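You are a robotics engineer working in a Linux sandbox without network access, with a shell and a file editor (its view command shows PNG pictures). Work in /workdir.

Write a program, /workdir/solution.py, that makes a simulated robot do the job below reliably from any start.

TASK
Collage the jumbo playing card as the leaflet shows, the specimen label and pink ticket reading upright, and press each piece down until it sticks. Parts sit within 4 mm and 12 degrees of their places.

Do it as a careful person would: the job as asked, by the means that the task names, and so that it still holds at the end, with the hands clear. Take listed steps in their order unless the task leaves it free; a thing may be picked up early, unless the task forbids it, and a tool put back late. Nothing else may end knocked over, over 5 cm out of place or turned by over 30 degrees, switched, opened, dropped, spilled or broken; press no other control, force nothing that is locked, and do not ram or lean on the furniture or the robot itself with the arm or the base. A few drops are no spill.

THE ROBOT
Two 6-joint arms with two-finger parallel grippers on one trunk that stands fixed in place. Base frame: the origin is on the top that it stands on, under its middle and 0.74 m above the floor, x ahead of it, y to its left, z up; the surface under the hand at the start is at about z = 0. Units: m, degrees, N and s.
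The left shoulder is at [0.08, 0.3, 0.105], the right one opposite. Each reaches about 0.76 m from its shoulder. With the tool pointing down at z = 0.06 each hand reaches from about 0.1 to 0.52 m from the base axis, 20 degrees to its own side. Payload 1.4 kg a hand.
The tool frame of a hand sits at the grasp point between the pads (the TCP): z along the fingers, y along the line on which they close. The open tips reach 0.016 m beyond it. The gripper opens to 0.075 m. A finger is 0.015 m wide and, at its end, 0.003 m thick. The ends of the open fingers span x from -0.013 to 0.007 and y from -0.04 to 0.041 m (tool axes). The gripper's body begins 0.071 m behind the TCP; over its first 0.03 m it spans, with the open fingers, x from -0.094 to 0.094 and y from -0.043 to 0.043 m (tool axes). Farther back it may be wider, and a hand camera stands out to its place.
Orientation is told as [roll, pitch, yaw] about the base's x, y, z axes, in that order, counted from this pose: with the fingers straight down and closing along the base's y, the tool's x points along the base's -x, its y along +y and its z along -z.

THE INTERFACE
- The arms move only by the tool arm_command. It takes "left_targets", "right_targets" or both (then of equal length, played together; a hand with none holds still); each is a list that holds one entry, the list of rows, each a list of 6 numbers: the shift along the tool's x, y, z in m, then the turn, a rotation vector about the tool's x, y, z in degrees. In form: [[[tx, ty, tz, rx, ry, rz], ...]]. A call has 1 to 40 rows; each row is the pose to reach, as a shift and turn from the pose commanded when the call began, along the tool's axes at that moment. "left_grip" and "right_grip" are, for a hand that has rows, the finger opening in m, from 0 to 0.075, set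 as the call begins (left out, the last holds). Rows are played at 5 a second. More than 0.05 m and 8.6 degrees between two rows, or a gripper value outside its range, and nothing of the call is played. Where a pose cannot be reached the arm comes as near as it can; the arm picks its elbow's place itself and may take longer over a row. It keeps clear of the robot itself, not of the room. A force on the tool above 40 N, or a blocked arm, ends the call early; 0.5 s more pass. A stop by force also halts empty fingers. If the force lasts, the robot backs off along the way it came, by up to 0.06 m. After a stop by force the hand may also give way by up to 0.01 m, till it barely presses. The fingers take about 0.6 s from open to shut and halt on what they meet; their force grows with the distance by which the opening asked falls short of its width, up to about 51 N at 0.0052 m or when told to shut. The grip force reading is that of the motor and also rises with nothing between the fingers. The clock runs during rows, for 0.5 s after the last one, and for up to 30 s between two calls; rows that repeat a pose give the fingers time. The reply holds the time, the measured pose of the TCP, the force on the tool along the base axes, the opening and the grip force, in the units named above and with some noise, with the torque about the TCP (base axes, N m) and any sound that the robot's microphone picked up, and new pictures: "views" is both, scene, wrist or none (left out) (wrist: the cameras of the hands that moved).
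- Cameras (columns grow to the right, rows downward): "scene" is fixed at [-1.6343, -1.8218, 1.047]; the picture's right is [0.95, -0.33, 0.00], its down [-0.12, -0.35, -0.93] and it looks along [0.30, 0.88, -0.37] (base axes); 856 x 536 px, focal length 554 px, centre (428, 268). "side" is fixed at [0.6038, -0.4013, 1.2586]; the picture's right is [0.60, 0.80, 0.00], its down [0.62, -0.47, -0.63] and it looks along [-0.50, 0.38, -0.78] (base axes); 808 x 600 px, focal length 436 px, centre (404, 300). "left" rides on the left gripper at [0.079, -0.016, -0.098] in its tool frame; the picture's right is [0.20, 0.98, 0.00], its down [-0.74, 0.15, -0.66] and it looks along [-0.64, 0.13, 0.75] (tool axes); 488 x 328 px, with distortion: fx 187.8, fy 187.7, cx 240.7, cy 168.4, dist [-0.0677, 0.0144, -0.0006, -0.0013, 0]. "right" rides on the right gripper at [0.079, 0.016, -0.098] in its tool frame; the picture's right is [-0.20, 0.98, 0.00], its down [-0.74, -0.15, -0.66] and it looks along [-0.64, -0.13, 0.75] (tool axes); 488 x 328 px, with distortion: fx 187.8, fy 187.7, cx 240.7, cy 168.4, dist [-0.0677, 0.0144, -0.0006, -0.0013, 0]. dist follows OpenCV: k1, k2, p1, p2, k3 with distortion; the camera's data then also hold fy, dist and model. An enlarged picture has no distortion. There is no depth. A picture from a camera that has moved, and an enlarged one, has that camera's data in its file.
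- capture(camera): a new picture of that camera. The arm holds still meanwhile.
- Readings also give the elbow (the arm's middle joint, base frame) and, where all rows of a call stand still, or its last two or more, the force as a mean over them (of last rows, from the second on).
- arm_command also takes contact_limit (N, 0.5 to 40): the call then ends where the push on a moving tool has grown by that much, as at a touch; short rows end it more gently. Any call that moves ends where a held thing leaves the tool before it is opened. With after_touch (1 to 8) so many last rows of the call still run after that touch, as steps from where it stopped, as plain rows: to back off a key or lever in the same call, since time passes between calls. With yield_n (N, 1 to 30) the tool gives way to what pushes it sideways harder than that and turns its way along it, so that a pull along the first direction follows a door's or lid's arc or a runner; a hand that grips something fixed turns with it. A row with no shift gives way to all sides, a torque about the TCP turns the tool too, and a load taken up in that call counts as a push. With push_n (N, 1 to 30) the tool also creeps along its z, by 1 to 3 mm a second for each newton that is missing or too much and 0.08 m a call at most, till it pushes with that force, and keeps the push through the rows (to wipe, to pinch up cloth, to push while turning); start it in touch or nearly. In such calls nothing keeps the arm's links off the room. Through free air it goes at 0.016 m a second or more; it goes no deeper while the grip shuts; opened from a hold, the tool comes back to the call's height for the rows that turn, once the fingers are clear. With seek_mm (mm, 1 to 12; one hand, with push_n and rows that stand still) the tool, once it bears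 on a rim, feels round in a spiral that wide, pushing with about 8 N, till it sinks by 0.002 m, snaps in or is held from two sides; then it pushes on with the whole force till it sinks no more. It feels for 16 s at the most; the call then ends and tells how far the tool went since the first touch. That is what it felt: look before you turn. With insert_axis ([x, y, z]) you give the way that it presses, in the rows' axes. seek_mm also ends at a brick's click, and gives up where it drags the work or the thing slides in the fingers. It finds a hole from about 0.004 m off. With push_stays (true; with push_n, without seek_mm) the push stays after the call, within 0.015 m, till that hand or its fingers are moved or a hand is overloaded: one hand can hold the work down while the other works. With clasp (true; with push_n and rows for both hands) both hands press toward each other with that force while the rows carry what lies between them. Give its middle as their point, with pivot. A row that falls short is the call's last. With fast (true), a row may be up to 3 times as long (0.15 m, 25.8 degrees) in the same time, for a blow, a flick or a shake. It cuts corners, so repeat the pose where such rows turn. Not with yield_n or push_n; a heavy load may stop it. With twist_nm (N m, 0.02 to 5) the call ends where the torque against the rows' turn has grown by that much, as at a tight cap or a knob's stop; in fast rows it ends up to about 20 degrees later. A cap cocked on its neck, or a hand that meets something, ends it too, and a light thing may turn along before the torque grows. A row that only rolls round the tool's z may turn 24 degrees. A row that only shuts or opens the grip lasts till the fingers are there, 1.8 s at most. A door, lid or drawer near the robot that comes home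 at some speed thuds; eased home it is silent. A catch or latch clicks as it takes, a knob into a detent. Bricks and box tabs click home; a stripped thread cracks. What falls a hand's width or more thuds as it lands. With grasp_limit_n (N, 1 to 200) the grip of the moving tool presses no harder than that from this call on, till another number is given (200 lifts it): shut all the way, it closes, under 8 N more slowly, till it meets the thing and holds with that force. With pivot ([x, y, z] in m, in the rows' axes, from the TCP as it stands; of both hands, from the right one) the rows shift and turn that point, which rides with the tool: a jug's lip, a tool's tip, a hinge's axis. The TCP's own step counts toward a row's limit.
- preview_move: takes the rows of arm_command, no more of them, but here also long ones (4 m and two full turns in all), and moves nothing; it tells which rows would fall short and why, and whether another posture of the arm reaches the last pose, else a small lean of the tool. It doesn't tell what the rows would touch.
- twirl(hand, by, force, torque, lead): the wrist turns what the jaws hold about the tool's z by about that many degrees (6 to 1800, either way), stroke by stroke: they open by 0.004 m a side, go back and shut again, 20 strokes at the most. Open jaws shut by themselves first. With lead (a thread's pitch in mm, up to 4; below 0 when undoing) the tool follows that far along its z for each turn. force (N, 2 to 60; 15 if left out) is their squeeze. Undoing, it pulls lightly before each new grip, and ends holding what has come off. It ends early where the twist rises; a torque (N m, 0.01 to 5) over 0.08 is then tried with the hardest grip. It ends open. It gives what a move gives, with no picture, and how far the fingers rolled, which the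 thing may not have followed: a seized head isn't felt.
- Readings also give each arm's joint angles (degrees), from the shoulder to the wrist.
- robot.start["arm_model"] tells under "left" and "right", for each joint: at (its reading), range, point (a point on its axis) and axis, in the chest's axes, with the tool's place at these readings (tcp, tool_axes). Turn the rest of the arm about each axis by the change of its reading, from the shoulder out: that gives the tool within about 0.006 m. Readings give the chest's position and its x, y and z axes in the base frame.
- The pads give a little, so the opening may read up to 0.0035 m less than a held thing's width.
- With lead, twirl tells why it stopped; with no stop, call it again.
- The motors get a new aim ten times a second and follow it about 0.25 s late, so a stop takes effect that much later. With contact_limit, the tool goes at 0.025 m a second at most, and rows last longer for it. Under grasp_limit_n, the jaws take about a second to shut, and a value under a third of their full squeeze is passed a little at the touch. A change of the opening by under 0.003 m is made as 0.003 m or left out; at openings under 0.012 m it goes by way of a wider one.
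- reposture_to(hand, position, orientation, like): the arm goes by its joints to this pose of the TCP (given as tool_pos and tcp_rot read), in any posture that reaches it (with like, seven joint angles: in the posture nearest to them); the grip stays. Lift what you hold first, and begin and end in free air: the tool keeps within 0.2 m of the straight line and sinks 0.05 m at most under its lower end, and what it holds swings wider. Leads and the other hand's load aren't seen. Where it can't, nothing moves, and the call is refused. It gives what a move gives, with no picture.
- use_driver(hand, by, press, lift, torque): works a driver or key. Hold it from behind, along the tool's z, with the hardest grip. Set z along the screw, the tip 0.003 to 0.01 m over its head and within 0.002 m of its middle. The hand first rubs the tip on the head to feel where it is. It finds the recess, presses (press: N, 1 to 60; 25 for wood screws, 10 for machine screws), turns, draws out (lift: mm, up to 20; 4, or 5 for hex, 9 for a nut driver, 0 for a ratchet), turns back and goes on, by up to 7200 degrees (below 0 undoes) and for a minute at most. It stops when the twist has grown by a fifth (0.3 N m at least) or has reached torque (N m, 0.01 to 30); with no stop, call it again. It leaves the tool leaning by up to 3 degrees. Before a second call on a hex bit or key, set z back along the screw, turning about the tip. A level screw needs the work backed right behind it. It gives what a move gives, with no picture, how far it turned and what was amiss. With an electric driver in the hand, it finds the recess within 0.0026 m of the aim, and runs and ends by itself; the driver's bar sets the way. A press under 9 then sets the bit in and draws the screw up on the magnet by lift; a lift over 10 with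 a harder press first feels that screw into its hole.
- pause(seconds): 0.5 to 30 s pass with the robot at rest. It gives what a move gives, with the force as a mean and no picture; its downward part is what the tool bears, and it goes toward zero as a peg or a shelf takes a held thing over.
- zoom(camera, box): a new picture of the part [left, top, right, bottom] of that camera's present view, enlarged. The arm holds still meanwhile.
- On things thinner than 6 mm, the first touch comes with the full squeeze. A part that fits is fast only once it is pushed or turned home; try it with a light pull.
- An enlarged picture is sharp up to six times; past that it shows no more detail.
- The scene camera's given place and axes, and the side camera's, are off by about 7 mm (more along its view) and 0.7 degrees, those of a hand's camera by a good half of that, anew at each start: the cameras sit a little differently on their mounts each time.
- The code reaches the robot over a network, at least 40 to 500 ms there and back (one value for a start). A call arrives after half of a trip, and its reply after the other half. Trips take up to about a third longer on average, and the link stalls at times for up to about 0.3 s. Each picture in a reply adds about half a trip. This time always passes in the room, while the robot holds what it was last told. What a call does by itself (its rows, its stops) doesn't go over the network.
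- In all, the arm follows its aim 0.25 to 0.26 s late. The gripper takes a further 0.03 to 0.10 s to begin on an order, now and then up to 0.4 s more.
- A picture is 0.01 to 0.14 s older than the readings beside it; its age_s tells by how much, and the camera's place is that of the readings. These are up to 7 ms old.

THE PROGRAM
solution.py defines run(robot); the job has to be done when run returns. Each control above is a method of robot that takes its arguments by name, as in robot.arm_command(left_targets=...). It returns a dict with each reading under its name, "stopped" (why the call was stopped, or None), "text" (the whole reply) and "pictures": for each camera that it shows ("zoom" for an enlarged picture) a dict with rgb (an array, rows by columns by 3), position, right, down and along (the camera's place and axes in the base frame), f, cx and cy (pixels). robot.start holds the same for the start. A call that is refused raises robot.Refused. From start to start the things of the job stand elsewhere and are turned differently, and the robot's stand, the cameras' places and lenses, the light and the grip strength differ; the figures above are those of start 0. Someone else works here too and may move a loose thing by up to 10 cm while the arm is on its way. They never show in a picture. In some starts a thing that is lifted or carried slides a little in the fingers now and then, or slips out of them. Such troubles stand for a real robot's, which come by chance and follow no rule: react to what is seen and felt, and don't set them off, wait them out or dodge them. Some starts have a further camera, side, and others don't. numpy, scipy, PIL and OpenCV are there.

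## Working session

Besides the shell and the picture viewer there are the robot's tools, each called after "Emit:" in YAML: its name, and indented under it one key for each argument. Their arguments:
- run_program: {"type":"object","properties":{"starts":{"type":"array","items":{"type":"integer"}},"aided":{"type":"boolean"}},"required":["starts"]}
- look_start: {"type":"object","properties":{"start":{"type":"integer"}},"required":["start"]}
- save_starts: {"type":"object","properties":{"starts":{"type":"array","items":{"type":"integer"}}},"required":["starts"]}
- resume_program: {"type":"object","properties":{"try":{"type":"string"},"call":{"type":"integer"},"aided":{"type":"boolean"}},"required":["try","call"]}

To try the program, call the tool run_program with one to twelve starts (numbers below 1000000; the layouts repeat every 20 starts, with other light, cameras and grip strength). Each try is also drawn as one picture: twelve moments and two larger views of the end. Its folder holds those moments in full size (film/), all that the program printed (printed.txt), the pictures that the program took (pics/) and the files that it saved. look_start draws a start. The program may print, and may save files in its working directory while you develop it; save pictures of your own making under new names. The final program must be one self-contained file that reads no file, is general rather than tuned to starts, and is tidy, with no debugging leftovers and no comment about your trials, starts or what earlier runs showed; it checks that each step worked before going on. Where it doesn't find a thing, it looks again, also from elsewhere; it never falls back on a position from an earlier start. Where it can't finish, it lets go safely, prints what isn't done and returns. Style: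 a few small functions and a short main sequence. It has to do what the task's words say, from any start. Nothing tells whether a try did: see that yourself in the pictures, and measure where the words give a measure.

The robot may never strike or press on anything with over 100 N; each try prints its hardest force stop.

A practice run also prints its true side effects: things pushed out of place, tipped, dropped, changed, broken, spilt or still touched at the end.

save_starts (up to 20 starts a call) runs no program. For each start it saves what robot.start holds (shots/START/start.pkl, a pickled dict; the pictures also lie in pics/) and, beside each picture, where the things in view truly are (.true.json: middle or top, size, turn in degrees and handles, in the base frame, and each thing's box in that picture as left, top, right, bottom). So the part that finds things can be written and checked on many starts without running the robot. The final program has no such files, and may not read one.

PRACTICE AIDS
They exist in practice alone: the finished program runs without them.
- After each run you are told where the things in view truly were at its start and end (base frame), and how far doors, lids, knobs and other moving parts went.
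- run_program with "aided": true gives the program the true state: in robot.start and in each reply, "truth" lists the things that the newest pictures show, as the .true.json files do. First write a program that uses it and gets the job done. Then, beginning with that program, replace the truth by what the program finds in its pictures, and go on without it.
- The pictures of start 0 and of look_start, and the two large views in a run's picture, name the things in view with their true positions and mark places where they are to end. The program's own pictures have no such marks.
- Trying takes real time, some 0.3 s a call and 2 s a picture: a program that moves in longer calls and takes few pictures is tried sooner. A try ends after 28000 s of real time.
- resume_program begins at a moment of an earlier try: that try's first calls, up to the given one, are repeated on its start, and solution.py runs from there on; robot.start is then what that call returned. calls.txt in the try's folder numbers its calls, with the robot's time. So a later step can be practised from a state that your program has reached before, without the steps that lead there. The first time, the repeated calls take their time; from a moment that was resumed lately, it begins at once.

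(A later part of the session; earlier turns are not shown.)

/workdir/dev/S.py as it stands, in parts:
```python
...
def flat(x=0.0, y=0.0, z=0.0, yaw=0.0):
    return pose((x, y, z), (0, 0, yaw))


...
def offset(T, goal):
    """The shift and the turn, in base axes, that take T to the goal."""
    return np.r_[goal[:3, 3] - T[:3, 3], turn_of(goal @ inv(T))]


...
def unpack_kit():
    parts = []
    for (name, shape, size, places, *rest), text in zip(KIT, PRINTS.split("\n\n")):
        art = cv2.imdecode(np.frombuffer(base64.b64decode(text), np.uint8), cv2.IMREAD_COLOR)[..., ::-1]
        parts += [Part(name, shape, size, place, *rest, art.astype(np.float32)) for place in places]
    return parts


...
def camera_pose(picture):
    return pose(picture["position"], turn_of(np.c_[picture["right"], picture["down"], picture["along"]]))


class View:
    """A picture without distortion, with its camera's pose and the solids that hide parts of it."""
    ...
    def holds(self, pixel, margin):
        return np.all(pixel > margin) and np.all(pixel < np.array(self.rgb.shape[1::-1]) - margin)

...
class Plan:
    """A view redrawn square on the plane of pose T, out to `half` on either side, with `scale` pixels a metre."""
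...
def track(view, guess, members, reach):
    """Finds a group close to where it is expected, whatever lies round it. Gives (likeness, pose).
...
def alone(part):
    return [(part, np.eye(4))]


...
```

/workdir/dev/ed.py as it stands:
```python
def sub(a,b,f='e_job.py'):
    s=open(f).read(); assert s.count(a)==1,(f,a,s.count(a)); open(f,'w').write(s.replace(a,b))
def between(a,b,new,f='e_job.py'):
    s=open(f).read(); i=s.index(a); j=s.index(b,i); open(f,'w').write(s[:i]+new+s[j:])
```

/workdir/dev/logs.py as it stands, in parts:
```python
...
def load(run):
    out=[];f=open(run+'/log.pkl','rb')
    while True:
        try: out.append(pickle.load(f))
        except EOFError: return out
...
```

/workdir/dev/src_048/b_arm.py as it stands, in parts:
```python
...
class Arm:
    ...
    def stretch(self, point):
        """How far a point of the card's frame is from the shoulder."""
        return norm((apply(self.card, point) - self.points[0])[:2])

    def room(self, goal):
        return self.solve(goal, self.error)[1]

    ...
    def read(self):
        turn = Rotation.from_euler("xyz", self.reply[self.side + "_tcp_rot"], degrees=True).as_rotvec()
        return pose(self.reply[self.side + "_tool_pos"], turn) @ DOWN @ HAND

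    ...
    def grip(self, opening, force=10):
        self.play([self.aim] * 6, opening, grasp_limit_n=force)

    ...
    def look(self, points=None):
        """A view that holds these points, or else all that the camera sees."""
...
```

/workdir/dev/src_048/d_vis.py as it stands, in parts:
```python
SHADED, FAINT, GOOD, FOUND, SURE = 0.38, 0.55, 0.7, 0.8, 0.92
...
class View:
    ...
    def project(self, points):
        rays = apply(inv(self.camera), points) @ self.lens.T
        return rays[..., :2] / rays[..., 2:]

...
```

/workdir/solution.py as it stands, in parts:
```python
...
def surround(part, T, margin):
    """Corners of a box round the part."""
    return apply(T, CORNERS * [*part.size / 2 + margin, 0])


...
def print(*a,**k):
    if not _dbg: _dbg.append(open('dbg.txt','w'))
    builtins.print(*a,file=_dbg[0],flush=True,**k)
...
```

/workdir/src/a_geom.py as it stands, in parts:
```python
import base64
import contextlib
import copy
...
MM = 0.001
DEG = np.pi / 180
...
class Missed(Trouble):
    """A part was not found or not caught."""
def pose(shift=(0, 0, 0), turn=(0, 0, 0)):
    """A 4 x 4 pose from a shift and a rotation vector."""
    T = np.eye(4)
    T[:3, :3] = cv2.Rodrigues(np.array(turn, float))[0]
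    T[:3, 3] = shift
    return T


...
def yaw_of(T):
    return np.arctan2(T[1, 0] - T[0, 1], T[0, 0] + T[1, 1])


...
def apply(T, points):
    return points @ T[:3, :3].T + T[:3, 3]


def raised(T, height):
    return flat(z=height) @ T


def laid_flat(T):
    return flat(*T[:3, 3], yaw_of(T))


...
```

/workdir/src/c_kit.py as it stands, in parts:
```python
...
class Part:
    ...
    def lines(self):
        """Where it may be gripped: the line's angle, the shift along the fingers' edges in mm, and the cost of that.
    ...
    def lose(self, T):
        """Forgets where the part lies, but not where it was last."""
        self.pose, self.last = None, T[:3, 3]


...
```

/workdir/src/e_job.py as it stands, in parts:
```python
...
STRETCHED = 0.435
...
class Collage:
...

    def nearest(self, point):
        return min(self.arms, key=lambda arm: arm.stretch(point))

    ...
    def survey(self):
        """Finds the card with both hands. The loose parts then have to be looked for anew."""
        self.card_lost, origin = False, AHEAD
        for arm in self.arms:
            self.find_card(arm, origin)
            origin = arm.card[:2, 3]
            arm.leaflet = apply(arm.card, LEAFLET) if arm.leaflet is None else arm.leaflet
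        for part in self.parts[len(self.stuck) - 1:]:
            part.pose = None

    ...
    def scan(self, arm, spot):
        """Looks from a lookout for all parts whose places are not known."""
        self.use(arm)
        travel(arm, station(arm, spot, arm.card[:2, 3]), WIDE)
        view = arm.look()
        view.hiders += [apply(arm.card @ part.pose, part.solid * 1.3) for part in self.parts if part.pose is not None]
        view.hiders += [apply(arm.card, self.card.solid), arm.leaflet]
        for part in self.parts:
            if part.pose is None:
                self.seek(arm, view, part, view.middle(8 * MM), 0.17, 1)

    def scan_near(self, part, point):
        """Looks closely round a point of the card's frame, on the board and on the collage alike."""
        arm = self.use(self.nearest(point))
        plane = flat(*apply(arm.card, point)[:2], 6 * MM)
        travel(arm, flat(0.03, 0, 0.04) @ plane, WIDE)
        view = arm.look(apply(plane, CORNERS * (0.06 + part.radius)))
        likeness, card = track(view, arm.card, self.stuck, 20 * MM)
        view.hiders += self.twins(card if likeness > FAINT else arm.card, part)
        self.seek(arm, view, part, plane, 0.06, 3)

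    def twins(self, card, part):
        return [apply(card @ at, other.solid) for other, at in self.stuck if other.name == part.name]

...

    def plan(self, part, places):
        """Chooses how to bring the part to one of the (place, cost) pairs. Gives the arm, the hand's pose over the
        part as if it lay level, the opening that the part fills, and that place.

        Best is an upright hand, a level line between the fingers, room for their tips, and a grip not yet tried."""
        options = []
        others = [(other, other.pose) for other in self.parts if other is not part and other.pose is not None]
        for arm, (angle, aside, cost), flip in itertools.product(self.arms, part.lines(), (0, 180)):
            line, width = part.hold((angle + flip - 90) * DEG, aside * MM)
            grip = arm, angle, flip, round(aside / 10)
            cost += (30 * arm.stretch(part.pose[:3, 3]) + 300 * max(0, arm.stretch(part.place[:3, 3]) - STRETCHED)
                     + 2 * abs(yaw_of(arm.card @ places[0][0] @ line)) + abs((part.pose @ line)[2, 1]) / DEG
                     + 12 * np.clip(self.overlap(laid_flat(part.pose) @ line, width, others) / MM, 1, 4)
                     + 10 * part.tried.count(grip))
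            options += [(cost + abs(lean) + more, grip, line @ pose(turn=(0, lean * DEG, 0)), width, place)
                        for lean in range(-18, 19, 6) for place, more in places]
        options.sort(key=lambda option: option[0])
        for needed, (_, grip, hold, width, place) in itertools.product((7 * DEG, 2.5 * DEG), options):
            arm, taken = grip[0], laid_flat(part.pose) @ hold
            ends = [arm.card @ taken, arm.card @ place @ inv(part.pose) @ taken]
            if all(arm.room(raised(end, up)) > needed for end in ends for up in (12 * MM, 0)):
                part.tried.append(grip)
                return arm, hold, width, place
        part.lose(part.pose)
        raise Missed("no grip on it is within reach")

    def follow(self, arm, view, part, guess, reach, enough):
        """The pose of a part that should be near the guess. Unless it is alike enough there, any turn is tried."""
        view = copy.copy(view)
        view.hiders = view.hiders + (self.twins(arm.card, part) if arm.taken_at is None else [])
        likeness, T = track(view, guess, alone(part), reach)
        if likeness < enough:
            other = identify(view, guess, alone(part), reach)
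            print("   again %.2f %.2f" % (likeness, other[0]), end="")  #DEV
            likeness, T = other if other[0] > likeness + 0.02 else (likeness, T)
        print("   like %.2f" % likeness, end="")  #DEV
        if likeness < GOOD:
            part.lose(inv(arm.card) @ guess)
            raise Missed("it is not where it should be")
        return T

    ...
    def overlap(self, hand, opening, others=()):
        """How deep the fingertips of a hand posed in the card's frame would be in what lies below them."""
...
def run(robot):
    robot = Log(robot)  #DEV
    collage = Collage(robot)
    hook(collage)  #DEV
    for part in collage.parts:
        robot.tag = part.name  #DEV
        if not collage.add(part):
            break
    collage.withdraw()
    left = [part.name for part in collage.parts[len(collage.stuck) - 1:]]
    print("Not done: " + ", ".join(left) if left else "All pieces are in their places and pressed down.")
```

View /tmp/a.png

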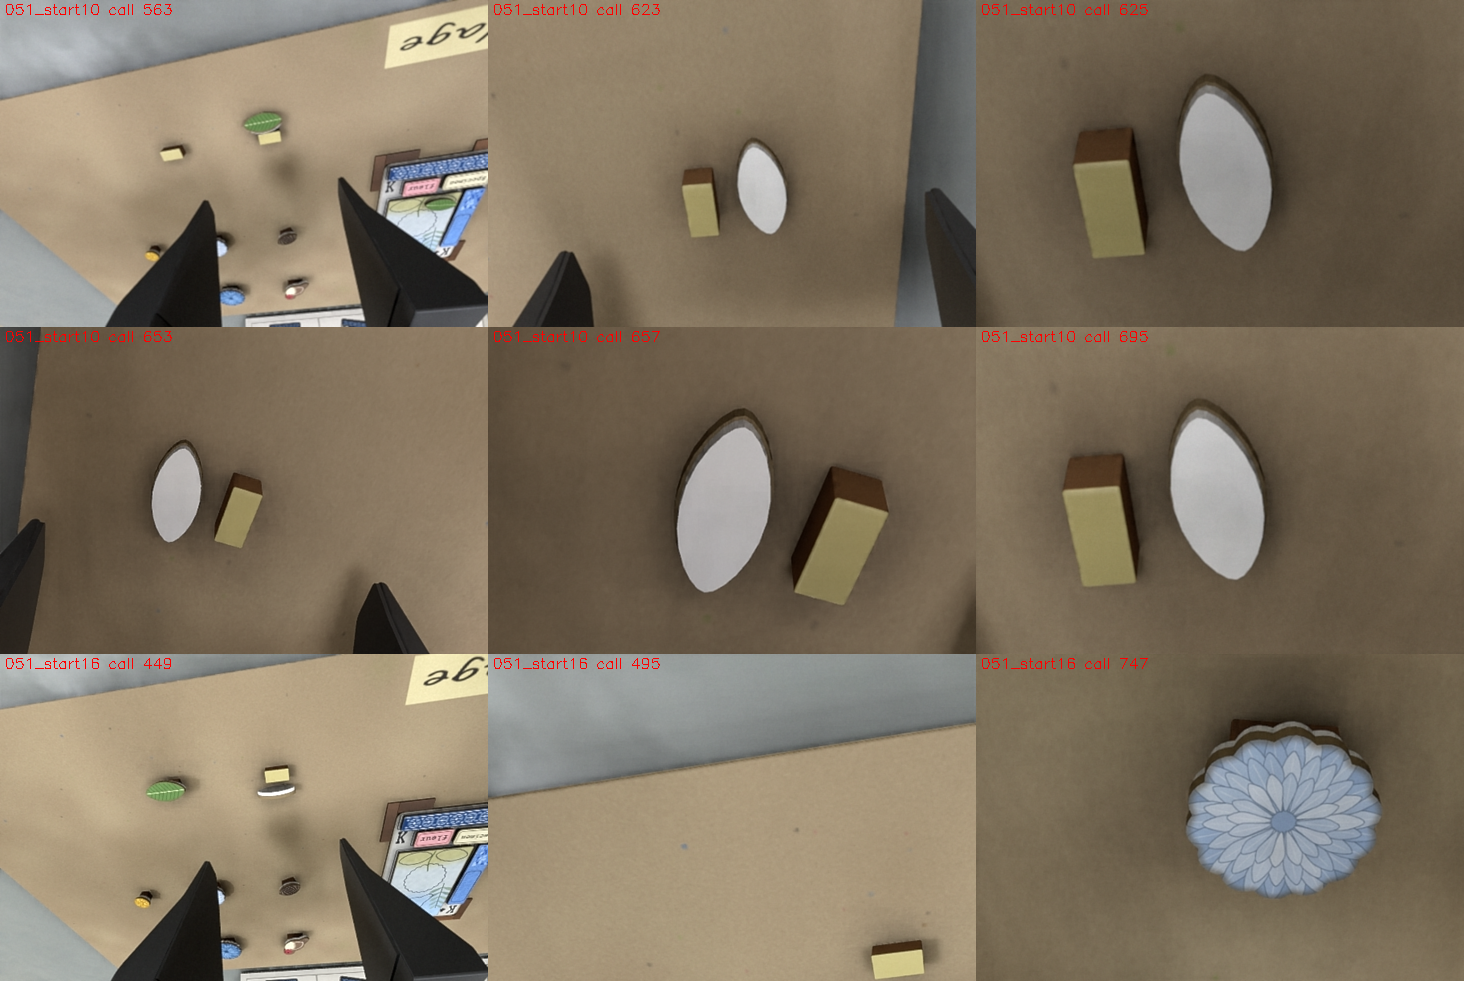

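```bash
cd /workdir/src; PYTHONPATH=../dev python - <<'E'
from ed import *
sub("""        view.hiders += [apply(arm.card @ part.pose, part.solid * 1.3) for part in self.parts if part.pose is not None]
        view.hiders += [apply(arm.card, self.card.solid), arm.leaflet]
        for part in self.parts:
""","""        view.hiders += [apply(arm.card @ at, part.solid * 1.3) for part, at in self.stuck[1:] + self.loose()]
        view.hiders += [apply(arm.card, self.card.solid), arm.leaflet]
        for part in sorted(self.parts, key=lambda part: part.last is not None):
""")
sub("""        view.hiders += self.twins(card if likeness > FAINT else arm.card, part)
""","""        view.hiders += self.twins(card if likeness > FAINT else arm.card, part)
        view.hiders += [apply(arm.card @ at, other.solid) for other, at in self.loose()]
""")
sub("""    def nearest(self, point):
""","""    def waiting(self):
        return self.parts[len(self.stuck) - 1:]

    def loose(self):
        return [(part, part.pose) for part in self.waiting() if part.pose is not None]

    def nearest(self, point):
""")
sub("""        for part in self.parts[len(self.stuck) - 1:]:
""","""        for part in self.waiting():
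""")
sub("""    left = [part.name for part in collage.parts[len(collage.stuck) - 1:]]
""","""    left = [part.name for part in collage.waiting()]
""")
between("    def plan(self, part, places):","    def follow(",'''    def grips(self, part, place):
        """Each way to take the part, with its cost.

        Best is a near arm, a level line between the fingers, room for their tips, and a grip not yet tried."""
        others = [(other, at) for other, at in self.loose() if other.name != part.name or at is not part.pose]
        for arm, (angle, aside, cost), flip in itertools.product(self.arms, part.lines(), (0, 180)):
            line, width = part.hold((angle + flip - 90) * DEG, aside * MM)
            marks = [(angle, round(aside / 10)), (arm, angle, flip)]
            cost += (30 * arm.stretch(part.pose[:3, 3]) + 300 * max(0, arm.stretch(part.place[:3, 3]) - STRETCHED)
                     + 2 * abs(yaw_of(arm.card @ place @ line)) + abs((part.pose @ line)[2, 1]) / DEG
                     + 12 * np.clip(self.overlap(laid_flat(part.pose) @ line, width, others) / MM, 1, 4)
                     + 6 * sum(map(part.tried.count, marks)))
            for lean in range(-18, 19, 6):
                yield cost + abs(lean), arm, line @ pose(turn=(0, lean * DEG, 0)), width, marks

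    def plan(self, part, places):
        """Chooses how to bring the part to one of the (place, cost) pairs. Gives the arm, the hand's pose over the
        part as if it lay level, the opening that the part fills, and that place."""
        options = [(cost + more, place, *grip) for cost, *grip in self.grips(part, places[0][0]) for place, more in places]
        options.sort(key=lambda option: option[0])
        for needed, (_, place, arm, hold, width, marks) in itertools.product((7 * DEG, 2.5 * DEG), options):
            taken = laid_flat(part.pose) @ hold
            ends = [arm.card @ taken, arm.card @ place @ inv(part.pose) @ taken]
            if all(arm.room(raised(end, up)) > needed for end in ends for up in (12 * MM, 0)):
                part.tried += marks
                return arm, hold, width, place
        part.lose(part.pose)
        raise Missed("no grip on it is within reach")

''')
sub("if other.name != part.name or at is not part.pose]","if other is not part]")
E
sh mk.sh x_t6.py; cat > mkfinal.sh <<'E'
cd /workdir/src; cat a_geom.py c_kit.py d_vis.py b_arm.py e_job.py z_atlas.py | grep -v '#DEV' > ../solution.py
python -c "import ast;ast.parse(open('../solution.py').read())"; python ../dev/names.py ../solution.py
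awk 'length>120{print FILENAME": "FNR": "length}' ../solution.py; wc -l ../solution.py
E
sh mkfinal.sh; awk 'length>120{print}' ../solution.py
```

```text
../solution.py: 215: 121
../solution.py: 575: 121
../solution.py: 857: 123
../solution.py: 915: 121
../solution.py: 1055: 121
1319 ../solution.py
    hulls = [solid[cv2.convexHull(view.project(solid).astype(np.float32), returnPoints=False)[:, 0]] for solid in solids]
        return np.linspace(self.q, end, min(int(count), 34) + 1)[1:], way * load * np.where(way > 0, *self.friction), way
        options = [(cost + more, place, *grip) for cost, *grip in self.grips(part, places[0][0]) for place, more in places]
        around = [surround(part, T, max(12 * MM, 30 * MM - part.size.min() / 2)) for T in (guess, arm.card @ part.place)]
        """Lays a part and presses it down. Tells whether it got so far, or had first to be set down for another grip."""
```

```bash
cd /workdir/src; PYTHONPATH=../dev python - <<'E'
from ed import *
sub("""    hulls = [solid[cv2.convexHull(view.project(solid).astype(np.float32), returnPoints=False)[:, 0]] for solid in solids]
""","""    hulls = [solid[cv2.convexHull(np.float32(view.project(solid)), returnPoints=False)[:, 0]] for solid in solids]
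""",'d_vis.py')
sub("""        return np.linspace(self.q, end, min(int(count), 34) + 1)[1:], way * load * np.where(way > 0, *self.friction), way
""","""        ahead = way * load * np.where(way > 0, *self.friction)
        return np.linspace(self.q, end, min(int(count), 34) + 1)[1:], ahead, way
""",'b_arm.py')
sub("""        options = [(cost + more, place, *grip) for cost, *grip in self.grips(part, places[0][0]) for place, more in places]
""","""        options = [(cost + more, place, *grip)
                   for cost, *grip in self.grips(part, places[0][0]) for place, more in places]
""")
sub("""        around = [surround(part, T, max(12 * MM, 30 * MM - part.size.min() / 2)) for T in (guess, arm.card @ part.place)]
        view = arm.look(np.vstack(around))
""","""        margin = max(12 * MM, 30 * MM - part.size.min() / 2)
        view = arm.look(np.vstack([surround(part, T, margin) for T in (guess, arm.card @ part.place)]))
""")
sub("""Tells whether it got so far, or had first to be set down for another grip.""","""Gives False if it had first to be set down for another grip.""")
sub("import base64\n",'''"""Collages the jumbo playing card.

Each piece is found by its print in the hand cameras, taken by its edges, laid in its place while the camera sees
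both it and the card, pressed down with the shut fingers, and checked. Units are metres and radians.
"""
import base64
''','a_geom.py')
E
sh mkfinal.sh; grep -n "print(\|hook\|Log\|DEV\|open(" ../solution.py; sed -n '/^def run/,/^PRINTS/p' ../solution.py; python -m pyflakes ../solution.py 2>&1 | head
```

```text
1326 ../solution.py
1117:                print(f"{part.name}: {trouble}")
1137:    print("Not done: " + ", ".join(left) if left else "All pieces are in their places and pressed down.")
def run(robot):
    collage = Collage(robot)
    for part in collage.parts:
        if not collage.add(part):
            break
    collage.withdraw()
    left = [part.name for part in collage.waiting()]
    print("Not done: " + ", ".join(left) if left else "All pieces are in their places and pressed down.")



# The prints of the kit as WebP pictures, in the order of KIT.
PRINTS = """
python3.13: No module named pyflakes
```

```bash
cd /workdir/src; python - <<'E'
s=open('e_job.py').read().rstrip('\n')+'\n'; open('e_job.py','w').write(s)
s=open('z_atlas.py').read(); open('z_atlas.py','w').write('\n\n'+s.lstrip('\n'))
E
sh mkfinal.sh; python - <<'E'
import re
s=open('/workdir/solution.py').read(); print('triple blanks',len(re.findall(r'\n\n\n\n',s)))
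E
rm -rf ../dev/src_052; cp -r ../src ../dev/src_052; cp ../solution.py ../dev/final_052.py
```

```text
1325 ../solution.py
triple blanks 0
```

Emit:
run_program:
  starts: [53,54,57,58,59,60,64,67,70,103]

```text
start 53: the program ran to its end; ended at 1155 s after 547 calls; force stops 0; side effects: none; picture: runs/052_start53/film.png
truly, at the start (base frame, m): sky panel middle [0.435, 0.11, 0.02], turned -90.0 degrees; blue script strip middle [0.435, 0.2, 0.02], turned -90.0 degrees; lace border middle [0.265, 0.135, 0.02], turned -90.0 degrees; specimen label middle [0.33, 0.11, 0.02], turned -90.0 degrees; pink ticket middle [0.33, 0.19, 0.02], turned -90.0 degrees; finch cutout middle [0.45, -0.154, 0.02], turned -90.0 degrees; large cornflower middle [0.45, -0.235, 0.02], turned -90.0 degrees; bird number label middle [0.29, 0.25, 0.02], turned 0.0 degrees; wing cutout middle [0.36, -0.155, 0.02], turned -70.0 degrees; small white flower middle [0.36, -0.225, 0.02], turned -90.0 degrees; yellow flower center middle [0.36, -0.29, 0.02], turned -90.0 degrees; king of clubs card middle [0.365, -0.03, 0.011], turned -90.0 degrees; collage project board middle [0.365, -0.03, 0.009], turned -90.0 degrees; collage leaflet middle [0.635, -0.03, 0.133], turned -90.0 degrees
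truly, at the end (base frame, m): sky panel middle [0.377, -0.037, 0.014], turned -90.0 degrees; blue script strip middle [0.37, 0.002, 0.014], turned -90.0 degrees; lace border middle [0.31, -0.028, 0.014], turned -90.0 degrees; specimen label middle [0.325, -0.008, 0.014], turned -90.0 degrees; pink ticket middle [0.326, -0.042, 0.014], turned -89.0 degrees; finch cutout middle [0.401, -0.038, 0.018], turned -90.0 degrees; large cornflower middle [0.366, -0.037, 0.018], turned -90.0 degrees; leaf cutout middle [0.342, -0.05, 0.018], turned -82.0 degrees; leaf cutout middle [0.343, -0.023, 0.018], turned -98.0 degrees; bird number label middle [0.381, 0.003, 0.018], turned 0.0 degrees; wing cutout middle [0.4, -0.04, 0.022], turned -50.0 degrees; small white flower middle [0.366, -0.038, 0.022], turned -90.0 degrees; yellow flower center middle [0.366, -0.038, 0.026], turned -90.0 degrees; king of clubs card middle [0.364, -0.029, 0.011], turned -90.0 degrees; collage project board middle [0.365, -0.03, 0.009], turned -90.0 degrees
All pieces are in their places and pressed down.

start 54: the program ran to its end; ended at 955 s after 512 calls; force stops 0; side effects: none; picture: runs/052_start54/film.png
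truly, at the start (base frame, m): sky panel middle [0.435, 0.16, 0.02], turned -90.0 degrees; blue script strip middle [0.435, 0.25, 0.02], turned -90.0 degrees; pink ticket middle [0.33, 0.24, 0.02], turned -90.0 degrees; finch cutout middle [0.45, -0.104, 0.02], turned -90.0 degrees; large cornflower middle [0.45, -0.185, 0.02], turned -90.0 degrees; wing cutout middle [0.36, -0.105, 0.02], turned -70.0 degrees; small white flower middle [0.36, -0.175, 0.02], turned -90.0 degrees; yellow flower center middle [0.36, -0.24, 0.02], turned -90.0 degrees; king of clubs card middle [0.365, 0.02, 0.011], turned -90.0 degrees; collage project board middle [0.365, 0.02, 0.009], turned -90.0 degrees; collage leaflet middle [0.635, 0.02, 0.133], turned -90.0 degrees
truly, at the end (base frame, m): sky panel middle [0.378, 0.012, 0.014], turned -90.0 degrees; blue script strip middle [0.37, 0.052, 0.014], turned -90.0 degrees; lace border middle [0.31, 0.021, 0.014], turned -90.0 degrees; specimen label middle [0.325, 0.041, 0.014], turned -90.0 degrees; pink ticket middle [0.326, 0.007, 0.014], turned -90.0 degrees; finch cutout middle [0.402, 0.012, 0.018], turned -90.0 degrees; large cornflower middle [0.367, 0.013, 0.018], turned -90.0 degrees; leaf cutout middle [0.342, 0.027, 0.018], turned -98.0 degrees; leaf cutout middle [0.342, -0.002, 0.018], turned -82.0 degrees; bird number label middle [0.382, 0.053, 0.018], turned 0.0 degrees; wing cutout middle [0.399, 0.011, 0.022], turned -50.0 degrees; small white flower middle [0.366, 0.013, 0.022], turned -90.0 degrees; yellow flower center middle [0.367, 0.013, 0.026], turned -90.0 degrees; king of clubs card middle [0.364, 0.02, 0.011], turned -90.0 degrees; collage project board middle [0.365, 0.02, 0.009], turned -90.0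 degrees
All pieces are in their places and pressed down.

start 57: the program ran to its end; ended at 975 s after 460 calls; force stops 0; side effects: none; picture: runs/052_start57/film.png
truly, at the start (base frame, m): sky panel middle [0.435, 0.16, 0.02], turned -90.0 degrees; blue script strip middle [0.435, 0.25, 0.02], turned -90.0 degrees; specimen label middle [0.33, 0.16, 0.02], turned -90.0 degrees; pink ticket middle [0.33, 0.24, 0.02], turned -90.0 degrees; finch cutout middle [0.45, -0.104, 0.02], turned -90.0 degrees; large cornflower middle [0.45, -0.185, 0.02], turned -90.0 degrees; bird number label middle [0.29, 0.3, 0.02], turned 0.0 degrees; wing cutout middle [0.36, -0.105, 0.02], turned -70.0 degrees; small white flower middle [0.36, -0.175, 0.02], turned -90.0 degrees; yellow flower center middle [0.36, -0.24, 0.02], turned -90.0 degrees; king of clubs card middle [0.365, 0.02, 0.011], turned -90.0 degrees; collage project board middle [0.365, 0.02, 0.009], turned -90.0 degrees; grooved wall middle [0.49, -0.314, -0.167], turned 90.0 degrees; collage leaflet middle [0.635, 0.02, 0.133], turned -90.0 degrees
truly, at the end (base frame, m): sky panel middle [0.378, 0.012, 0.014], turned -90.0 degrees; blue script strip middle [0.371, 0.051, 0.014], turned -90.0 degrees; specimen label middle [0.327, 0.041, 0.014], turned -90.0 degrees; pink ticket middle [0.326, 0.006, 0.014], turned -90.0 degrees; finch cutout middle [0.402, 0.011, 0.018], turned -90.0 degrees; large cornflower middle [0.367, 0.011, 0.018], turned -90.0 degrees; leaf cutout middle [0.342, 0.027, 0.018], turned -98.0 degrees; leaf cutout middle [0.343, -0.002, 0.018], turned -82.0 degrees; bird number label middle [0.381, 0.052, 0.018], turned 0.0 degrees; wing cutout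 middle [0.401, 0.01, 0.022], turned -51.0 degrees; small white flower middle [0.367, 0.012, 0.022], turned -90.0 degrees; yellow flower center middle [0.366, 0.011, 0.026], turned -91.0 degrees; grooved wall middle [0.49, -0.314, -0.167], turned 90.0 degrees; collage project board middle [0.365, 0.02, 0.009], turned -90.0 degrees; king of clubs card middle [0.364, 0.019, 0.011], turned -90.0 degrees
All pieces are in their places and pressed down.

start 58: the program ran to its end; ended at 1052 s after 486 calls; force stops 0; side effects: none; picture: runs/052_start58/film.png
truly, at the start (base frame, m): sky panel middle [0.385, 0.21, 0.02], turned -90.0 degrees; blue script strip middle [0.385, 0.3, 0.02], turned -90.0 degrees; finch cutout middle [0.4, -0.054, 0.02], turned -90.0 degrees; large cornflower middle [0.4, -0.135, 0.02], turned -90.0 degrees; king of clubs card middle [0.315, 0.07, 0.011], turned -90.0 degrees; collage project board middle [0.315, 0.07, 0.009], turned -90.0 degrees; collage leaflet middle [0.585, 0.07, 0.133], turned -90.0 degrees
truly, at the end (base frame, m): sky panel middle [0.328, 0.061, 0.014], turned -90.0 degrees; blue script strip middle [0.319, 0.101, 0.014], turned -90.0 degrees; specimen label middle [0.275, 0.089, 0.014], turned -90.0 degrees; finch cutout middle [0.351, 0.061, 0.018], turned -90.0 degrees; large cornflower middle [0.316, 0.061, 0.018], turned -90.0 degrees; leaf cutout middle [0.292, 0.048, 0.018], turned -82.0 degrees; leaf cutout middle [0.292, 0.075, 0.018], turned -98.0 degrees; bird number label middle [0.332, 0.101, 0.018], turned 0.0 degrees; wing cutout middle [0.35, 0.06, 0.022], turned -50.0 degrees; small white flower middle [0.317, 0.062, 0.022], turned -91.0 degrees; yellow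 flower center middle [0.316, 0.061, 0.026], turned -90.0 degrees; collage project board middle [0.315, 0.07, 0.009], turned -90.0 degrees; king of clubs card middle [0.314, 0.069, 0.011], turned -90.0 degrees
All pieces are in their places and pressed down.

start 59: the program ran to its end; ended at 854 s after 482 calls; force stops 0; side effects: none; picture: runs/052_start59/film.png
truly, at the start (base frame, m): sky panel middle [0.385, 0.16, 0.02], turned -90.0 degrees; blue script strip middle [0.385, 0.25, 0.02], turned -90.0 degrees; lace border middle [0.215, 0.185, 0.02], turned -90.0 degrees; finch cutout middle [0.4, -0.104, 0.02], turned -90.0 degrees; large cornflower middle [0.4, -0.185, 0.02], turned -90.0 degrees; small white flower middle [0.31, -0.175, 0.02], turned -90.0 degrees; yellow flower center middle [0.31, -0.24, 0.02], turned -90.0 degrees; king of clubs card middle [0.315, 0.02, 0.011], turned -90.0 degrees; collage project board middle [0.315, 0.02, 0.009], turned -90.0 degrees; collage leaflet middle [0.585, 0.02, 0.133], turned -90.0 degrees
truly, at the end (base frame, m): sky panel middle [0.328, 0.013, 0.014], turned -90.0 degrees; blue script strip middle [0.32, 0.052, 0.014], turned -90.0 degrees; lace border middle [0.26, 0.021, 0.014], turned -90.0 degrees; pink ticket middle [0.276, 0.007, 0.014], turned -90.0 degrees; finch cutout middle [0.351, 0.011, 0.018], turned -90.0 degrees; large cornflower middle [0.316, 0.013, 0.018], turned -90.0 degrees; leaf cutout middle [0.293, -0.002, 0.018], turned -82.0 degrees; leaf cutout middle [0.292, 0.026, 0.018], turned -98.0 degrees; bird number label middle [0.331, 0.052, 0.018], turned 0.0 degrees; wing cutout middle [0.351, 0.011, 0.022], turned -50.0 degrees; small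 white flower middle [0.316, 0.012, 0.022], turned -90.0 degrees; yellow flower center middle [0.316, 0.013, 0.026], turned -90.0 degrees; king of clubs card middle [0.314, 0.02, 0.011], turned -90.0 degrees; collage project board middle [0.315, 0.02, 0.009], turned -90.0 degrees
All pieces are in their places and pressed down.

start 60: the program ran to its end; ended at 863 s after 503 calls; force stops 0; side effects: none; picture: runs/052_start60/film.png
truly, at the start (base frame, m): sky panel middle [0.435, 0.16, 0.02], turned -90.0 degrees; blue script strip middle [0.435, 0.25, 0.02], turned -90.0 degrees; pink ticket middle [0.33, 0.24, 0.02], turned -90.0 degrees; finch cutout middle [0.45, -0.104, 0.02], turned -90.0 degrees; large cornflower middle [0.45, -0.185, 0.02], turned -90.0 degrees; wing cutout middle [0.36, -0.105, 0.02], turned -70.0 degrees; small white flower middle [0.36, -0.175, 0.02], turned -90.0 degrees; yellow flower center middle [0.36, -0.24, 0.02], turned -90.0 degrees; king of clubs card middle [0.365, 0.02, 0.011], turned -90.0 degrees; collage project board middle [0.365, 0.02, 0.009], turned -90.0 degrees; collage leaflet middle [0.629, 0.03, 0.133], turned -90.0 degrees
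truly, at the end (base frame, m): sky panel middle [0.378, 0.013, 0.014], turned -90.0 degrees; blue script strip middle [0.37, 0.052, 0.014], turned -90.0 degrees; lace border middle [0.311, 0.021, 0.014], turned -90.0 degrees; specimen label middle [0.326, 0.041, 0.014], turned -90.0 degrees; pink ticket middle [0.326, 0.007, 0.014], turned -90.0 degrees; finch cutout middle [0.402, 0.012, 0.018], turned -90.0 degrees; large cornflower middle [0.366, 0.012, 0.018], turned -90.0 degrees; leaf cutout middle [0.343, 0.028, 0.018], turned -98.0 degrees; leaf cutout middle [0.343, -0.001, 0.018], turned -82.0 degrees; bird number label middle [0.382, 0.052, 0.018], turned 0.0 degrees; wing cutout middle [0.4, 0.011, 0.022], turned -50.0 degrees; small white flower middle [0.366, 0.013, 0.022], turned -90.0 degrees; yellow flower center middle [0.366, 0.013, 0.026], turned -90.0 degrees; king of clubs card middle [0.364, 0.02, 0.011], turned -90.0 degrees; collage project board middle [0.365, 0.02, 0.009], turned -90.0 degrees
All pieces are in their places and pressed down.

start 64: the program ran to its end; ended at 1020 s after 471 calls; force stops 0; side effects: none; picture: runs/052_start64/film.png
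truly, at the start (base frame, m): sky panel middle [0.385, 0.26, 0.02], turned -90.0 degrees; blue script strip middle [0.385, 0.35, 0.02], turned -90.0 degrees; lace border middle [0.215, 0.285, 0.02], turned -90.0 degrees; specimen label middle [0.28, 0.26, 0.02], turned -90.0 degrees; pink ticket middle [0.28, 0.34, 0.02], turned -90.0 degrees; finch cutout middle [0.4, -0.004, 0.02], turned -90.0 degrees; large cornflower middle [0.4, -0.085, 0.02], turned -90.0 degrees; bird number label middle [0.24, 0.4, 0.02], turned 0.0 degrees; small white flower middle [0.31, -0.075, 0.02], turned -90.0 degrees; king of clubs card middle [0.315, 0.12, 0.011], turned -90.0 degrees; collage project board middle [0.315, 0.12, 0.009], turned -90.0 degrees; collage leaflet middle [0.585, 0.12, 0.133], turned -90.0 degrees
truly, at the end (base frame, m): sky panel middle [0.328, 0.112, 0.014], turned -90.0 degrees; blue script strip middle [0.32, 0.151, 0.014], turned -90.0 degrees; lace border middle [0.261, 0.12, 0.014], turned -90.0 degrees; specimen label middle [0.275, 0.14, 0.014], turned -90.0 degrees; pink ticket middle [0.275, 0.106, 0.014], turned -90.0 degrees; finch cutout middle [0.352, 0.111, 0.018], turned -89.0 degrees; large cornflower middle [0.316, 0.111, 0.018], turned -90.0 degrees; leaf cutout middle [0.293, 0.096, 0.018], turned -82.0 degrees; leaf cutout middle [0.293, 0.124, 0.018], turned -98.0 degrees; bird number label middle [0.331, 0.151, 0.018], turned 0.0 degrees; wing cutout middle [0.35, 0.11, 0.022], turned -50.0 degrees; small white flower middle [0.316, 0.112, 0.022], turned -90.0 degrees; yellow flower center middle [0.317, 0.111, 0.026], turned -90.0 degrees; king of clubs card middle [0.314, 0.119, 0.011], turned -90.0 degrees; collage project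 board middle [0.315, 0.12, 0.009], turned -90.0 degrees; collage leaflet middle [0.585, 0.12, 0.133], turned -90.0 degrees
All pieces are in their places and pressed down.

start 67: the program ran to its end; ended at 914 s after 472 calls; force stops 0; side effects: none; picture: runs/052_start67/film.png
truly, at the start (base frame, m): sky panel middle [0.385, 0.06, 0.02], turned -90.0 degrees; blue script strip middle [0.385, 0.15, 0.02], turned -90.0 degrees; finch cutout middle [0.4, -0.204, 0.02], turned -90.0 degrees; large cornflower middle [0.4, -0.285, 0.02], turned -90.0 degrees; small white flower middle [0.31, -0.275, 0.02], turned -90.0 degrees; yellow flower center middle [0.31, -0.34, 0.02], turned -90.0 degrees; king of clubs card middle [0.315, -0.08, 0.011], turned -90.0 degrees; collage project board middle [0.315, -0.08, 0.009], turned -90.0 degrees; collage leaflet middle [0.585, -0.08, 0.133], turned -90.0 degrees
truly, at the end (base frame, m): sky panel middle [0.327, -0.087, 0.014], turned -90.0 degrees; blue script strip middle [0.32, -0.047, 0.014], turned -90.0 degrees; lace border middle [0.261, -0.079, 0.014], turned -90.0 degrees; pink ticket middle [0.275, -0.093, 0.014], turned -90.0 degrees; finch cutout middle [0.352, -0.089, 0.018], turned -90.0 degrees; large cornflower middle [0.317, -0.087, 0.018], turned -90.0 degrees; leaf cutout middle [0.293, -0.102, 0.018], turned -82.0 degrees; leaf cutout middle [0.293, -0.075, 0.018], turned -98.0 degrees; bird number label middle [0.331, -0.048, 0.018], turned 0.0 degrees; wing cutout middle [0.35, -0.089, 0.022], turned -50.0 degrees; small white flower middle [0.316, -0.088, 0.022], turned -90.0 degrees; yellow flower center middle [0.316, -0.087, 0.026], turned -91.0 degrees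; king of clubs card middle [0.315, -0.08, 0.011], turned -90.0 degrees; collage project board middle [0.315, -0.08, 0.009], turned -90.0 degrees
All pieces are in their places and pressed down.

start 70: the program ran to its end; ended at 856 s after 452 calls; force stops 0; side effects: none; picture: runs/052_start70/film.png
truly, at the start (base frame, m): sky panel middle [0.385, 0.21, 0.02], turned -90.0 degrees; blue script strip middle [0.385, 0.3, 0.02], turned -90.0 degrees; lace border middle [0.215, 0.235, 0.02], turned -90.0 degrees; specimen label middle [0.28, 0.21, 0.02], turned -90.0 degrees; finch cutout middle [0.4, -0.054, 0.02], turned -90.0 degrees; large cornflower middle [0.4, -0.135, 0.02], turned -90.0 degrees; leaf cutout middle [0.215, -0.055, 0.02], turned -90.0 degrees; leaf cutout middle [0.215, -0.125, 0.02], turned -90.0 degrees; bird number label middle [0.24, 0.35, 0.02], turned 0.0 degrees; small white flower middle [0.31, -0.125, 0.02], turned -90.0 degrees; yellow flower center middle [0.31, -0.19, 0.02], turned -90.0 degrees; king of clubs card middle [0.315, 0.07, 0.011], turned -90.0 degrees; collage project board middle [0.315, 0.07, 0.009], turned -90.0 degrees; collage leaflet middle [0.585, 0.07, 0.133], turned -90.0 degrees
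truly, at the end (base frame, m): sky panel middle [0.328, 0.062, 0.014], turned -90.0 degrees; blue script strip middle [0.319, 0.102, 0.014], turned -90.0 degrees; lace border middle [0.26, 0.07, 0.014], turned -90.0 degrees; specimen label middle [0.276, 0.09, 0.014], turned -90.0 degrees; finch cutout middle [0.351, 0.061, 0.018], turned -90.0 degrees; large cornflower middle [0.317, 0.062, 0.018], turned -90.0 degrees; leaf cutout middle [0.293, 0.073, 0.018], turned -98.0 degrees; leaf cutout middle [0.292, 0.048, 0.018], turned -82.0 degrees; bird number label middle [0.332, 0.102, 0.018], turned 0.0 degrees; wing cutout middle [0.35, 0.061, 0.022], turned -50.0 degrees; small white flower middle [0.317, 0.062, 0.022], turned -90.0 degrees; yellow flower center middle [0.316, 0.062, 0.026], turned -90.0 degrees; collage project board middle [0.315, 0.07, 0.009], turned -90.0 degrees; king of clubs card middle [0.314, 0.069, 0.011], turned -90.0 degrees
All pieces are in their places and pressed down.

start 103: the program ran to its end; ended at 1160 s after 523 calls; force stops 0; side effects: none; picture: runs/052_start103/film.png
truly, at the start (base frame, m): sky panel middle [0.435, 0.21, 0.02], turned -90.0 degrees; blue script strip middle [0.435, 0.3, 0.02], turned -90.0 degrees; lace border middle [0.265, 0.235, 0.02], turned -90.0 degrees; specimen label middle [0.33, 0.21, 0.02], turned -90.0 degrees; pink ticket middle [0.33, 0.29, 0.02], turned -90.0 degrees; finch cutout middle [0.45, -0.054, 0.02], turned -90.0 degrees; large cornflower middle [0.45, -0.135, 0.02], turned -90.0 degrees; bird number label middle [0.29, 0.35, 0.02], turned 0.0 degrees; small white flower middle [0.36, -0.125, 0.02], turned -90.0 degrees; yellow flower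 center middle [0.36, -0.19, 0.02], turned -90.0 degrees; king of clubs card middle [0.365, 0.07, 0.011], turned -90.0 degrees; collage project board middle [0.365, 0.07, 0.009], turned -90.0 degrees; collage leaflet middle [0.633, 0.089, 0.133], turned -89.0 degrees
truly, at the end (base frame, m): sky panel middle [0.377, 0.062, 0.014], turned -90.0 degrees; blue script strip middle [0.369, 0.101, 0.014], turned -90.0 degrees; lace border middle [0.31, 0.069, 0.014], turned -90.0 degrees; specimen label middle [0.326, 0.09, 0.014], turned -90.0 degrees; pink ticket middle [0.325, 0.055, 0.014], turned -90.0 degrees; finch cutout middle [0.401, 0.06, 0.018], turned -89.0 degrees; large cornflower middle [0.364, 0.06, 0.018], turned -90.0 degrees; leaf cutout middle [0.343, 0.046, 0.018], turned -82.0 degrees; leaf cutout middle [0.341, 0.073, 0.018], turned -98.0 degrees; bird number label middle [0.382, 0.101, 0.018], turned 0.0 degrees; wing cutout middle [0.4, 0.06, 0.022], turned -50.0 degrees; small white flower middle [0.367, 0.061, 0.022], turned -90.0 degrees; yellow flower center middle [0.367, 0.061, 0.026], turned -90.0 degrees; king of clubs card middle [0.364, 0.069, 0.011], turned -90.0 degrees; collage project board middle [0.365, 0.07, 0.009], turned -90.0 degrees
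All pieces are in their places and pressed down.
```

```bash
cd /workdir; cmp solution.py dev/final_052.py && cmp solution.py runs/052_start53/solution.py && echo same file
cat > dev/end052.py <<'E'
import numpy as np,glob,cv2
P=dict(sky=(8,13,-90),strip=(-31.5,5.5,-90),lace=(0,-54,-90),label=(-21,-39,-90),ticket=(13.5,-39,-90),finch=(8.3,37,-90),corn=(8,1.6,-90),leafA=(-6,-22.1,-98),leafB=(22,-22.1,-82),num=(-31.6,17.1,0),wing=(9,35.5,-50),white=(8,1.6,-90),yellow=(8,1.6,-90))
N=None
D={53:[(364,-29),(377,-37,-90),(370,2,-90),(310,-28,-90),(325,-8,-90),(326,-42,-89),(401,-38,-90),(366,-37,-90),(343,-23,-98),(342,-50,-82),(381,3,0),(400,-40,-50),(366,-38,-90),(366,-38,-90)],
54:[(364,20),(378,12,-90),(370,52,-90),(310,21,-90),(325,41,-90),(326,7,-90),(402,12,-90),(367,13,-90),(342,27,-98),(342,-2,-82),(382,53,0),(399,11,-50),(366,13,-90),(367,13,-90)],
57:[(364,19),(378,12,-90),(371,51,-90),N,(327,41,-90),(326,6,-90),(402,11,-90),(367,11,-90),(342,27,-98),(343,-2,-82),(381,52,0),(401,10,-51),(367,12,-90),(366,11,-91)],
58:[(314,69),(328,61,-90),(319,101,-90),N,(275,89,-90),N,(351,61,-90),(316,61,-90),(292,75,-98),(292,48,-82),(332,101,0),(350,60,-50),(317,62,-91),(316,61,-90)],
59:[(314,20),(328,13,-90),(320,52,-90),(260,21,-90),N,(276,7,-90),(351,11,-90),(316,13,-90),(292,26,-98),(293,-2,-82),(331,52,0),(351,11,-50),(316,12,-90),(316,13,-90)],
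60:[(364,20),(378,13,-90),(370,52,-90),(311,21,-90),(326,41,-90),(326,7,-90),(402,12,-90),(366,12,-90),(343,28,-98),(343,-1,-82),(382,52,0),(400,11,-50),(366,13,-90),(366,13,-90)],
64:[(314,119),(328,112,-90),(320,151,-90),(261,120,-90),(275,140,-90),(275,106,-90),(352,111,-89),(316,111,-90),(293,124,-98),(293,96,-82),(331,151,0),(350,110,-50),(316,112,-90),(317,111,-90)],
67:[(315,-80),(327,-87,-90),(320,-47,-90),(261,-79,-90),N,(275,-93,-90),(352,-89,-90),(317,-87,-90),(293,-75,-98),(293,-102,-82),(331,-48,0),(350,-89,-50),(316,-88,-90),(316,-87,-91)],
70:[(314,69),(328,62,-90),(319,102,-90),(260,70,-90),(276,90,-90),N,(351,61,-90),(317,62,-90),(293,73,-98),(292,48,-82),(332,102,0),(350,61,-50),(317,62,-90),(316,62,-90)],
103:[(364,69),(377,62,-90),(369,101,-90),(310,69,-90),(326,90,-90),(325,55,-90),(401,60,-89),(364,60,-90),(341,73,-98),(343,46,-82),(382,101,0),(400,60,-50),(367,61,-90),(367,61,-90)]}
ims=[]
for s,(c,*L) in D.items():
    e=[(np.hypot(t[0]-c[0]-p[1],t[1]-c[1]+p[0]),abs(t[2]-p[2]),n) for (n,p),t in zip(P.items(),L) if t]
    print(s,'worst %.1f mm (%s), %d deg'%(max(e)[0],max(e)[2],max(x[1] for x in e)),'unlisted:',[n for n,t in zip(P,L) if not t],'| printed:',open('/workdir/runs/052_start%d/printed.txt'%s).read().strip())
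    fs=sorted(glob.glob('/workdir/runs/052_start%d/pics/*_zoom.png'%s),key=lambda f:int(f.split('/')[-1].split('_')[0]))
    if s in (57,58,59,67,70):
        print('   ',len(fs),'zooms')
E
python dev/end052.py; ls runs/052_start58 runs/052_start58/film
```

```text
same file
53 worst 2.1 mm (wing), 1 deg unlisted: [] | printed: All pieces are in their places and pressed down.
54 worst 1.7 mm (yellow), 0 deg unlisted: [] | printed: All pieces are in their places and pressed down.
57 worst 2.2 mm (label), 1 deg unlisted: ['lace'] | printed: All pieces are in their places and pressed down.
    139 zooms
58 worst 1.7 mm (white), 1 deg unlisted: ['lace', 'ticket'] | printed: All pieces are in their places and pressed down.
    136 zooms
59 worst 1.5 mm (wing), 0 deg unlisted: ['label'] | printed: All pieces are in their places and pressed down.
    144 zooms
60 worst 2.3 mm (leafA), 0 deg unlisted: [] | printed: All pieces are in their places and pressed down.
64 worst 1.5 mm (leafB), 1 deg unlisted: [] | printed: All pieces are in their places and pressed down.
67 worst 1.6 mm (strip), 1 deg unlisted: ['label'] | printed: All pieces are in their places and pressed down.
    138 zooms
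70 worst 2.3 mm (leafA), 0 deg unlisted: ['ticket'] | printed: All pieces are in their places and pressed down.
    131 zooms
103 worst 2.2 mm (leafA), 1 deg unlisted: [] | printed: All pieces are in their places and pressed down.
runs/052_start58:
calls.txt
film
film.png
pics
printed.txt
solution.py

runs/052_start58/film:
00_0s.png
01_52s.png
02_77s.png
03_121s.png
04_180s.png
05_251s.png
06_320s.png
07_450s.png
08_628s.png
09_826s.png
10_917s.png
11_1052s.png
```

```bash
cd /workdir/dev; sed -i 's/$//' S.py; cat > end052b.py <<'E'
import sys,glob,json,importlib.util,numpy as np,cv2
sp=importlib.util.spec_from_file_location('F','/workdir/dev/final_052.py'); F=importlib.util.module_from_spec(sp); sp.loader.exec_module(F)
card,*parts=F.unpack_kit(); MM=F.MM; ims=[]
for s,c,names in ((57,(364,19),['lace border']),(58,(314,69),['lace border','pink ticket']),(59,(314,20),['specimen label']),(67,(315,-80),['specimen label']),(70,(314,69),['pink ticket'])):
    fs=sorted(glob.glob('/workdir/runs/052_start%d/pics/*_zoom.png'%s),key=lambda f:int(f.split('/')[-1].split('_')[0]))
    for name in names:
        part=[p for p in parts if p.name==name][0]
        for k,f in enumerate(fs[::-1][:90]):
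            j=json.load(open(f[:-4]+'.json')); j['rgb']=cv2.imread(f)[...,::-1]
            v=F.View(j,np.eye(4),F.camera_pose(j),[]); g=F.flat(c[0]*MM,c[1]*MM,0.012,-np.pi/2)
            if not all(v.holds(p,-15) for p in v.project(F.apply(g@part.place,part.outline*0.6))): continue
            l,T=F.track(v,g,[(card,np.eye(4))]+[(p,p.place) for p in parts[:7] if p is not part],15*MM)
            m,U=F.track(v,T@part.place,F.alone(part),6*MM)
            if l>0.5 and m>0.8:
                d=F.offset(part.place,F.inv(T)@U); print(s,name,'picture %d from the end'%k,'fit %.2f %.2f'%(l,m),'off %.1f mm %.1f deg'%(F.norm(d[:2])*1e3,d[5]/F.DEG))
                im=F.Plan(v,T@F.flat(z=4*MM),np.array([0.05,0.07]),3/MM).seen[...,::-1].astype(np.uint8).copy(); cv2.putText(im,'%d %s'%(s,name),(4,14),0,0.5,(0,0,255),1); ims.append(im); break
        else: print(s,name,'no picture')
cv2.imwrite('/tmp/a.png',np.hstack(ims))
E
timeout 550 python end052b.py
```

```text
57 lace border picture 67 from the end fit 0.50 0.99 off 1.5 mm -0.0 deg
58 lace border picture 57 from the end fit 0.50 0.95 off 1.9 mm 0.3 deg
58 pink ticket picture 53 from the end fit 0.65 0.98 off 0.3 mm 0.5 deg
59 specimen label picture 56 from the end fit 0.82 0.98 off 1.2 mm 0.1 deg
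67 specimen label picture 49 from the end fit 0.77 0.98 off 0.3 mm -0.1 deg
70 pink ticket picture 48 from the end fit 0.80 0.99 off 0.4 mm 0.5 deg
```

View /tmp/a.png

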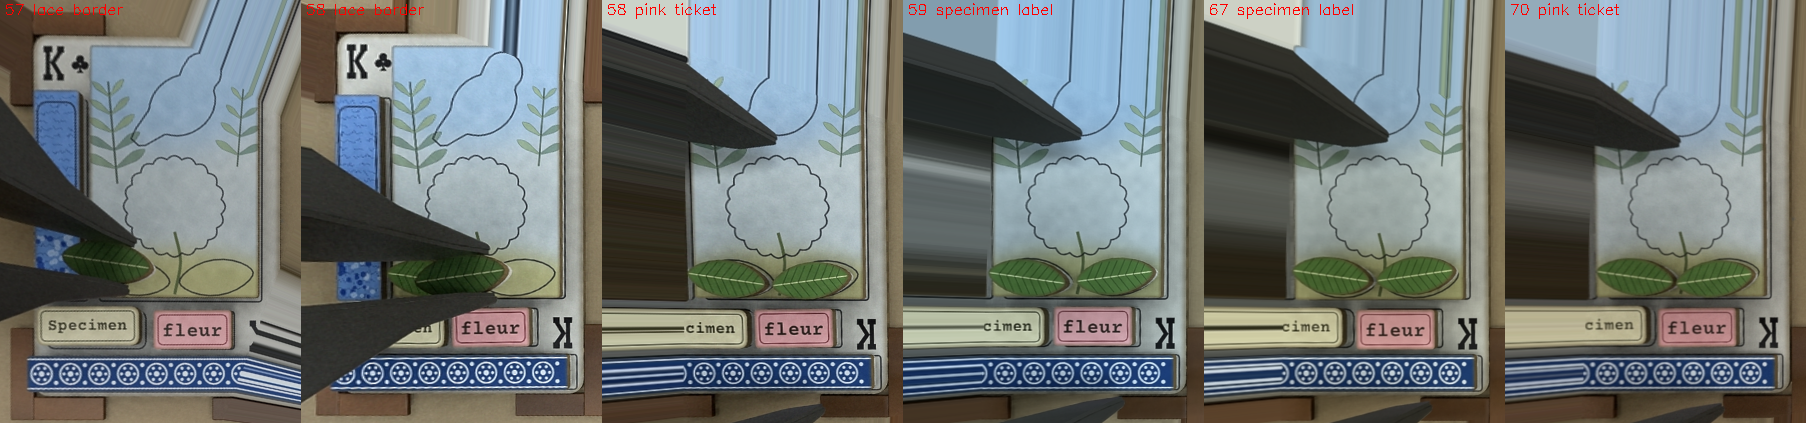

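```bash
cd /workdir; grep -n "#" solution.py | cut -c1-150; grep -n -i "start [0-9]\|trial\|earlier run\|debug\|open(\|pickle\|truth" solution.py | cut -c1-100 | head; cmp solution.py dev/final_052.py && echo unchanged
```

```text
85:# The kit in the leaflet's order, in mm and degrees: name, shape, size, places on the card (right, up, turn),
86:# layer, the lines along which the fingers may close on it, and in how many turns the leaflet draws it alike.
175:# Sections through a finger in mm: height, near and far edge, inner face, outer face at the near and far edge.
456:# The hand frame lies between the ends of the fingers: z up, y along the closing line.
655:# Each part comes on a stand that is this share of its length and width.
665:# Where a hand looks from (x ahead, y toward its own side), counted from where the card is thought to lie.
669:# The ground behind the board in the card's frame, where the leaflet shows pictures of the parts.
672:# Where a hand holds out a part to the other, and where in the card's frame a part is set down for another grip.
1140:# The prints of the kit as WebP pictures, in the order of KIT.
unchanged
```

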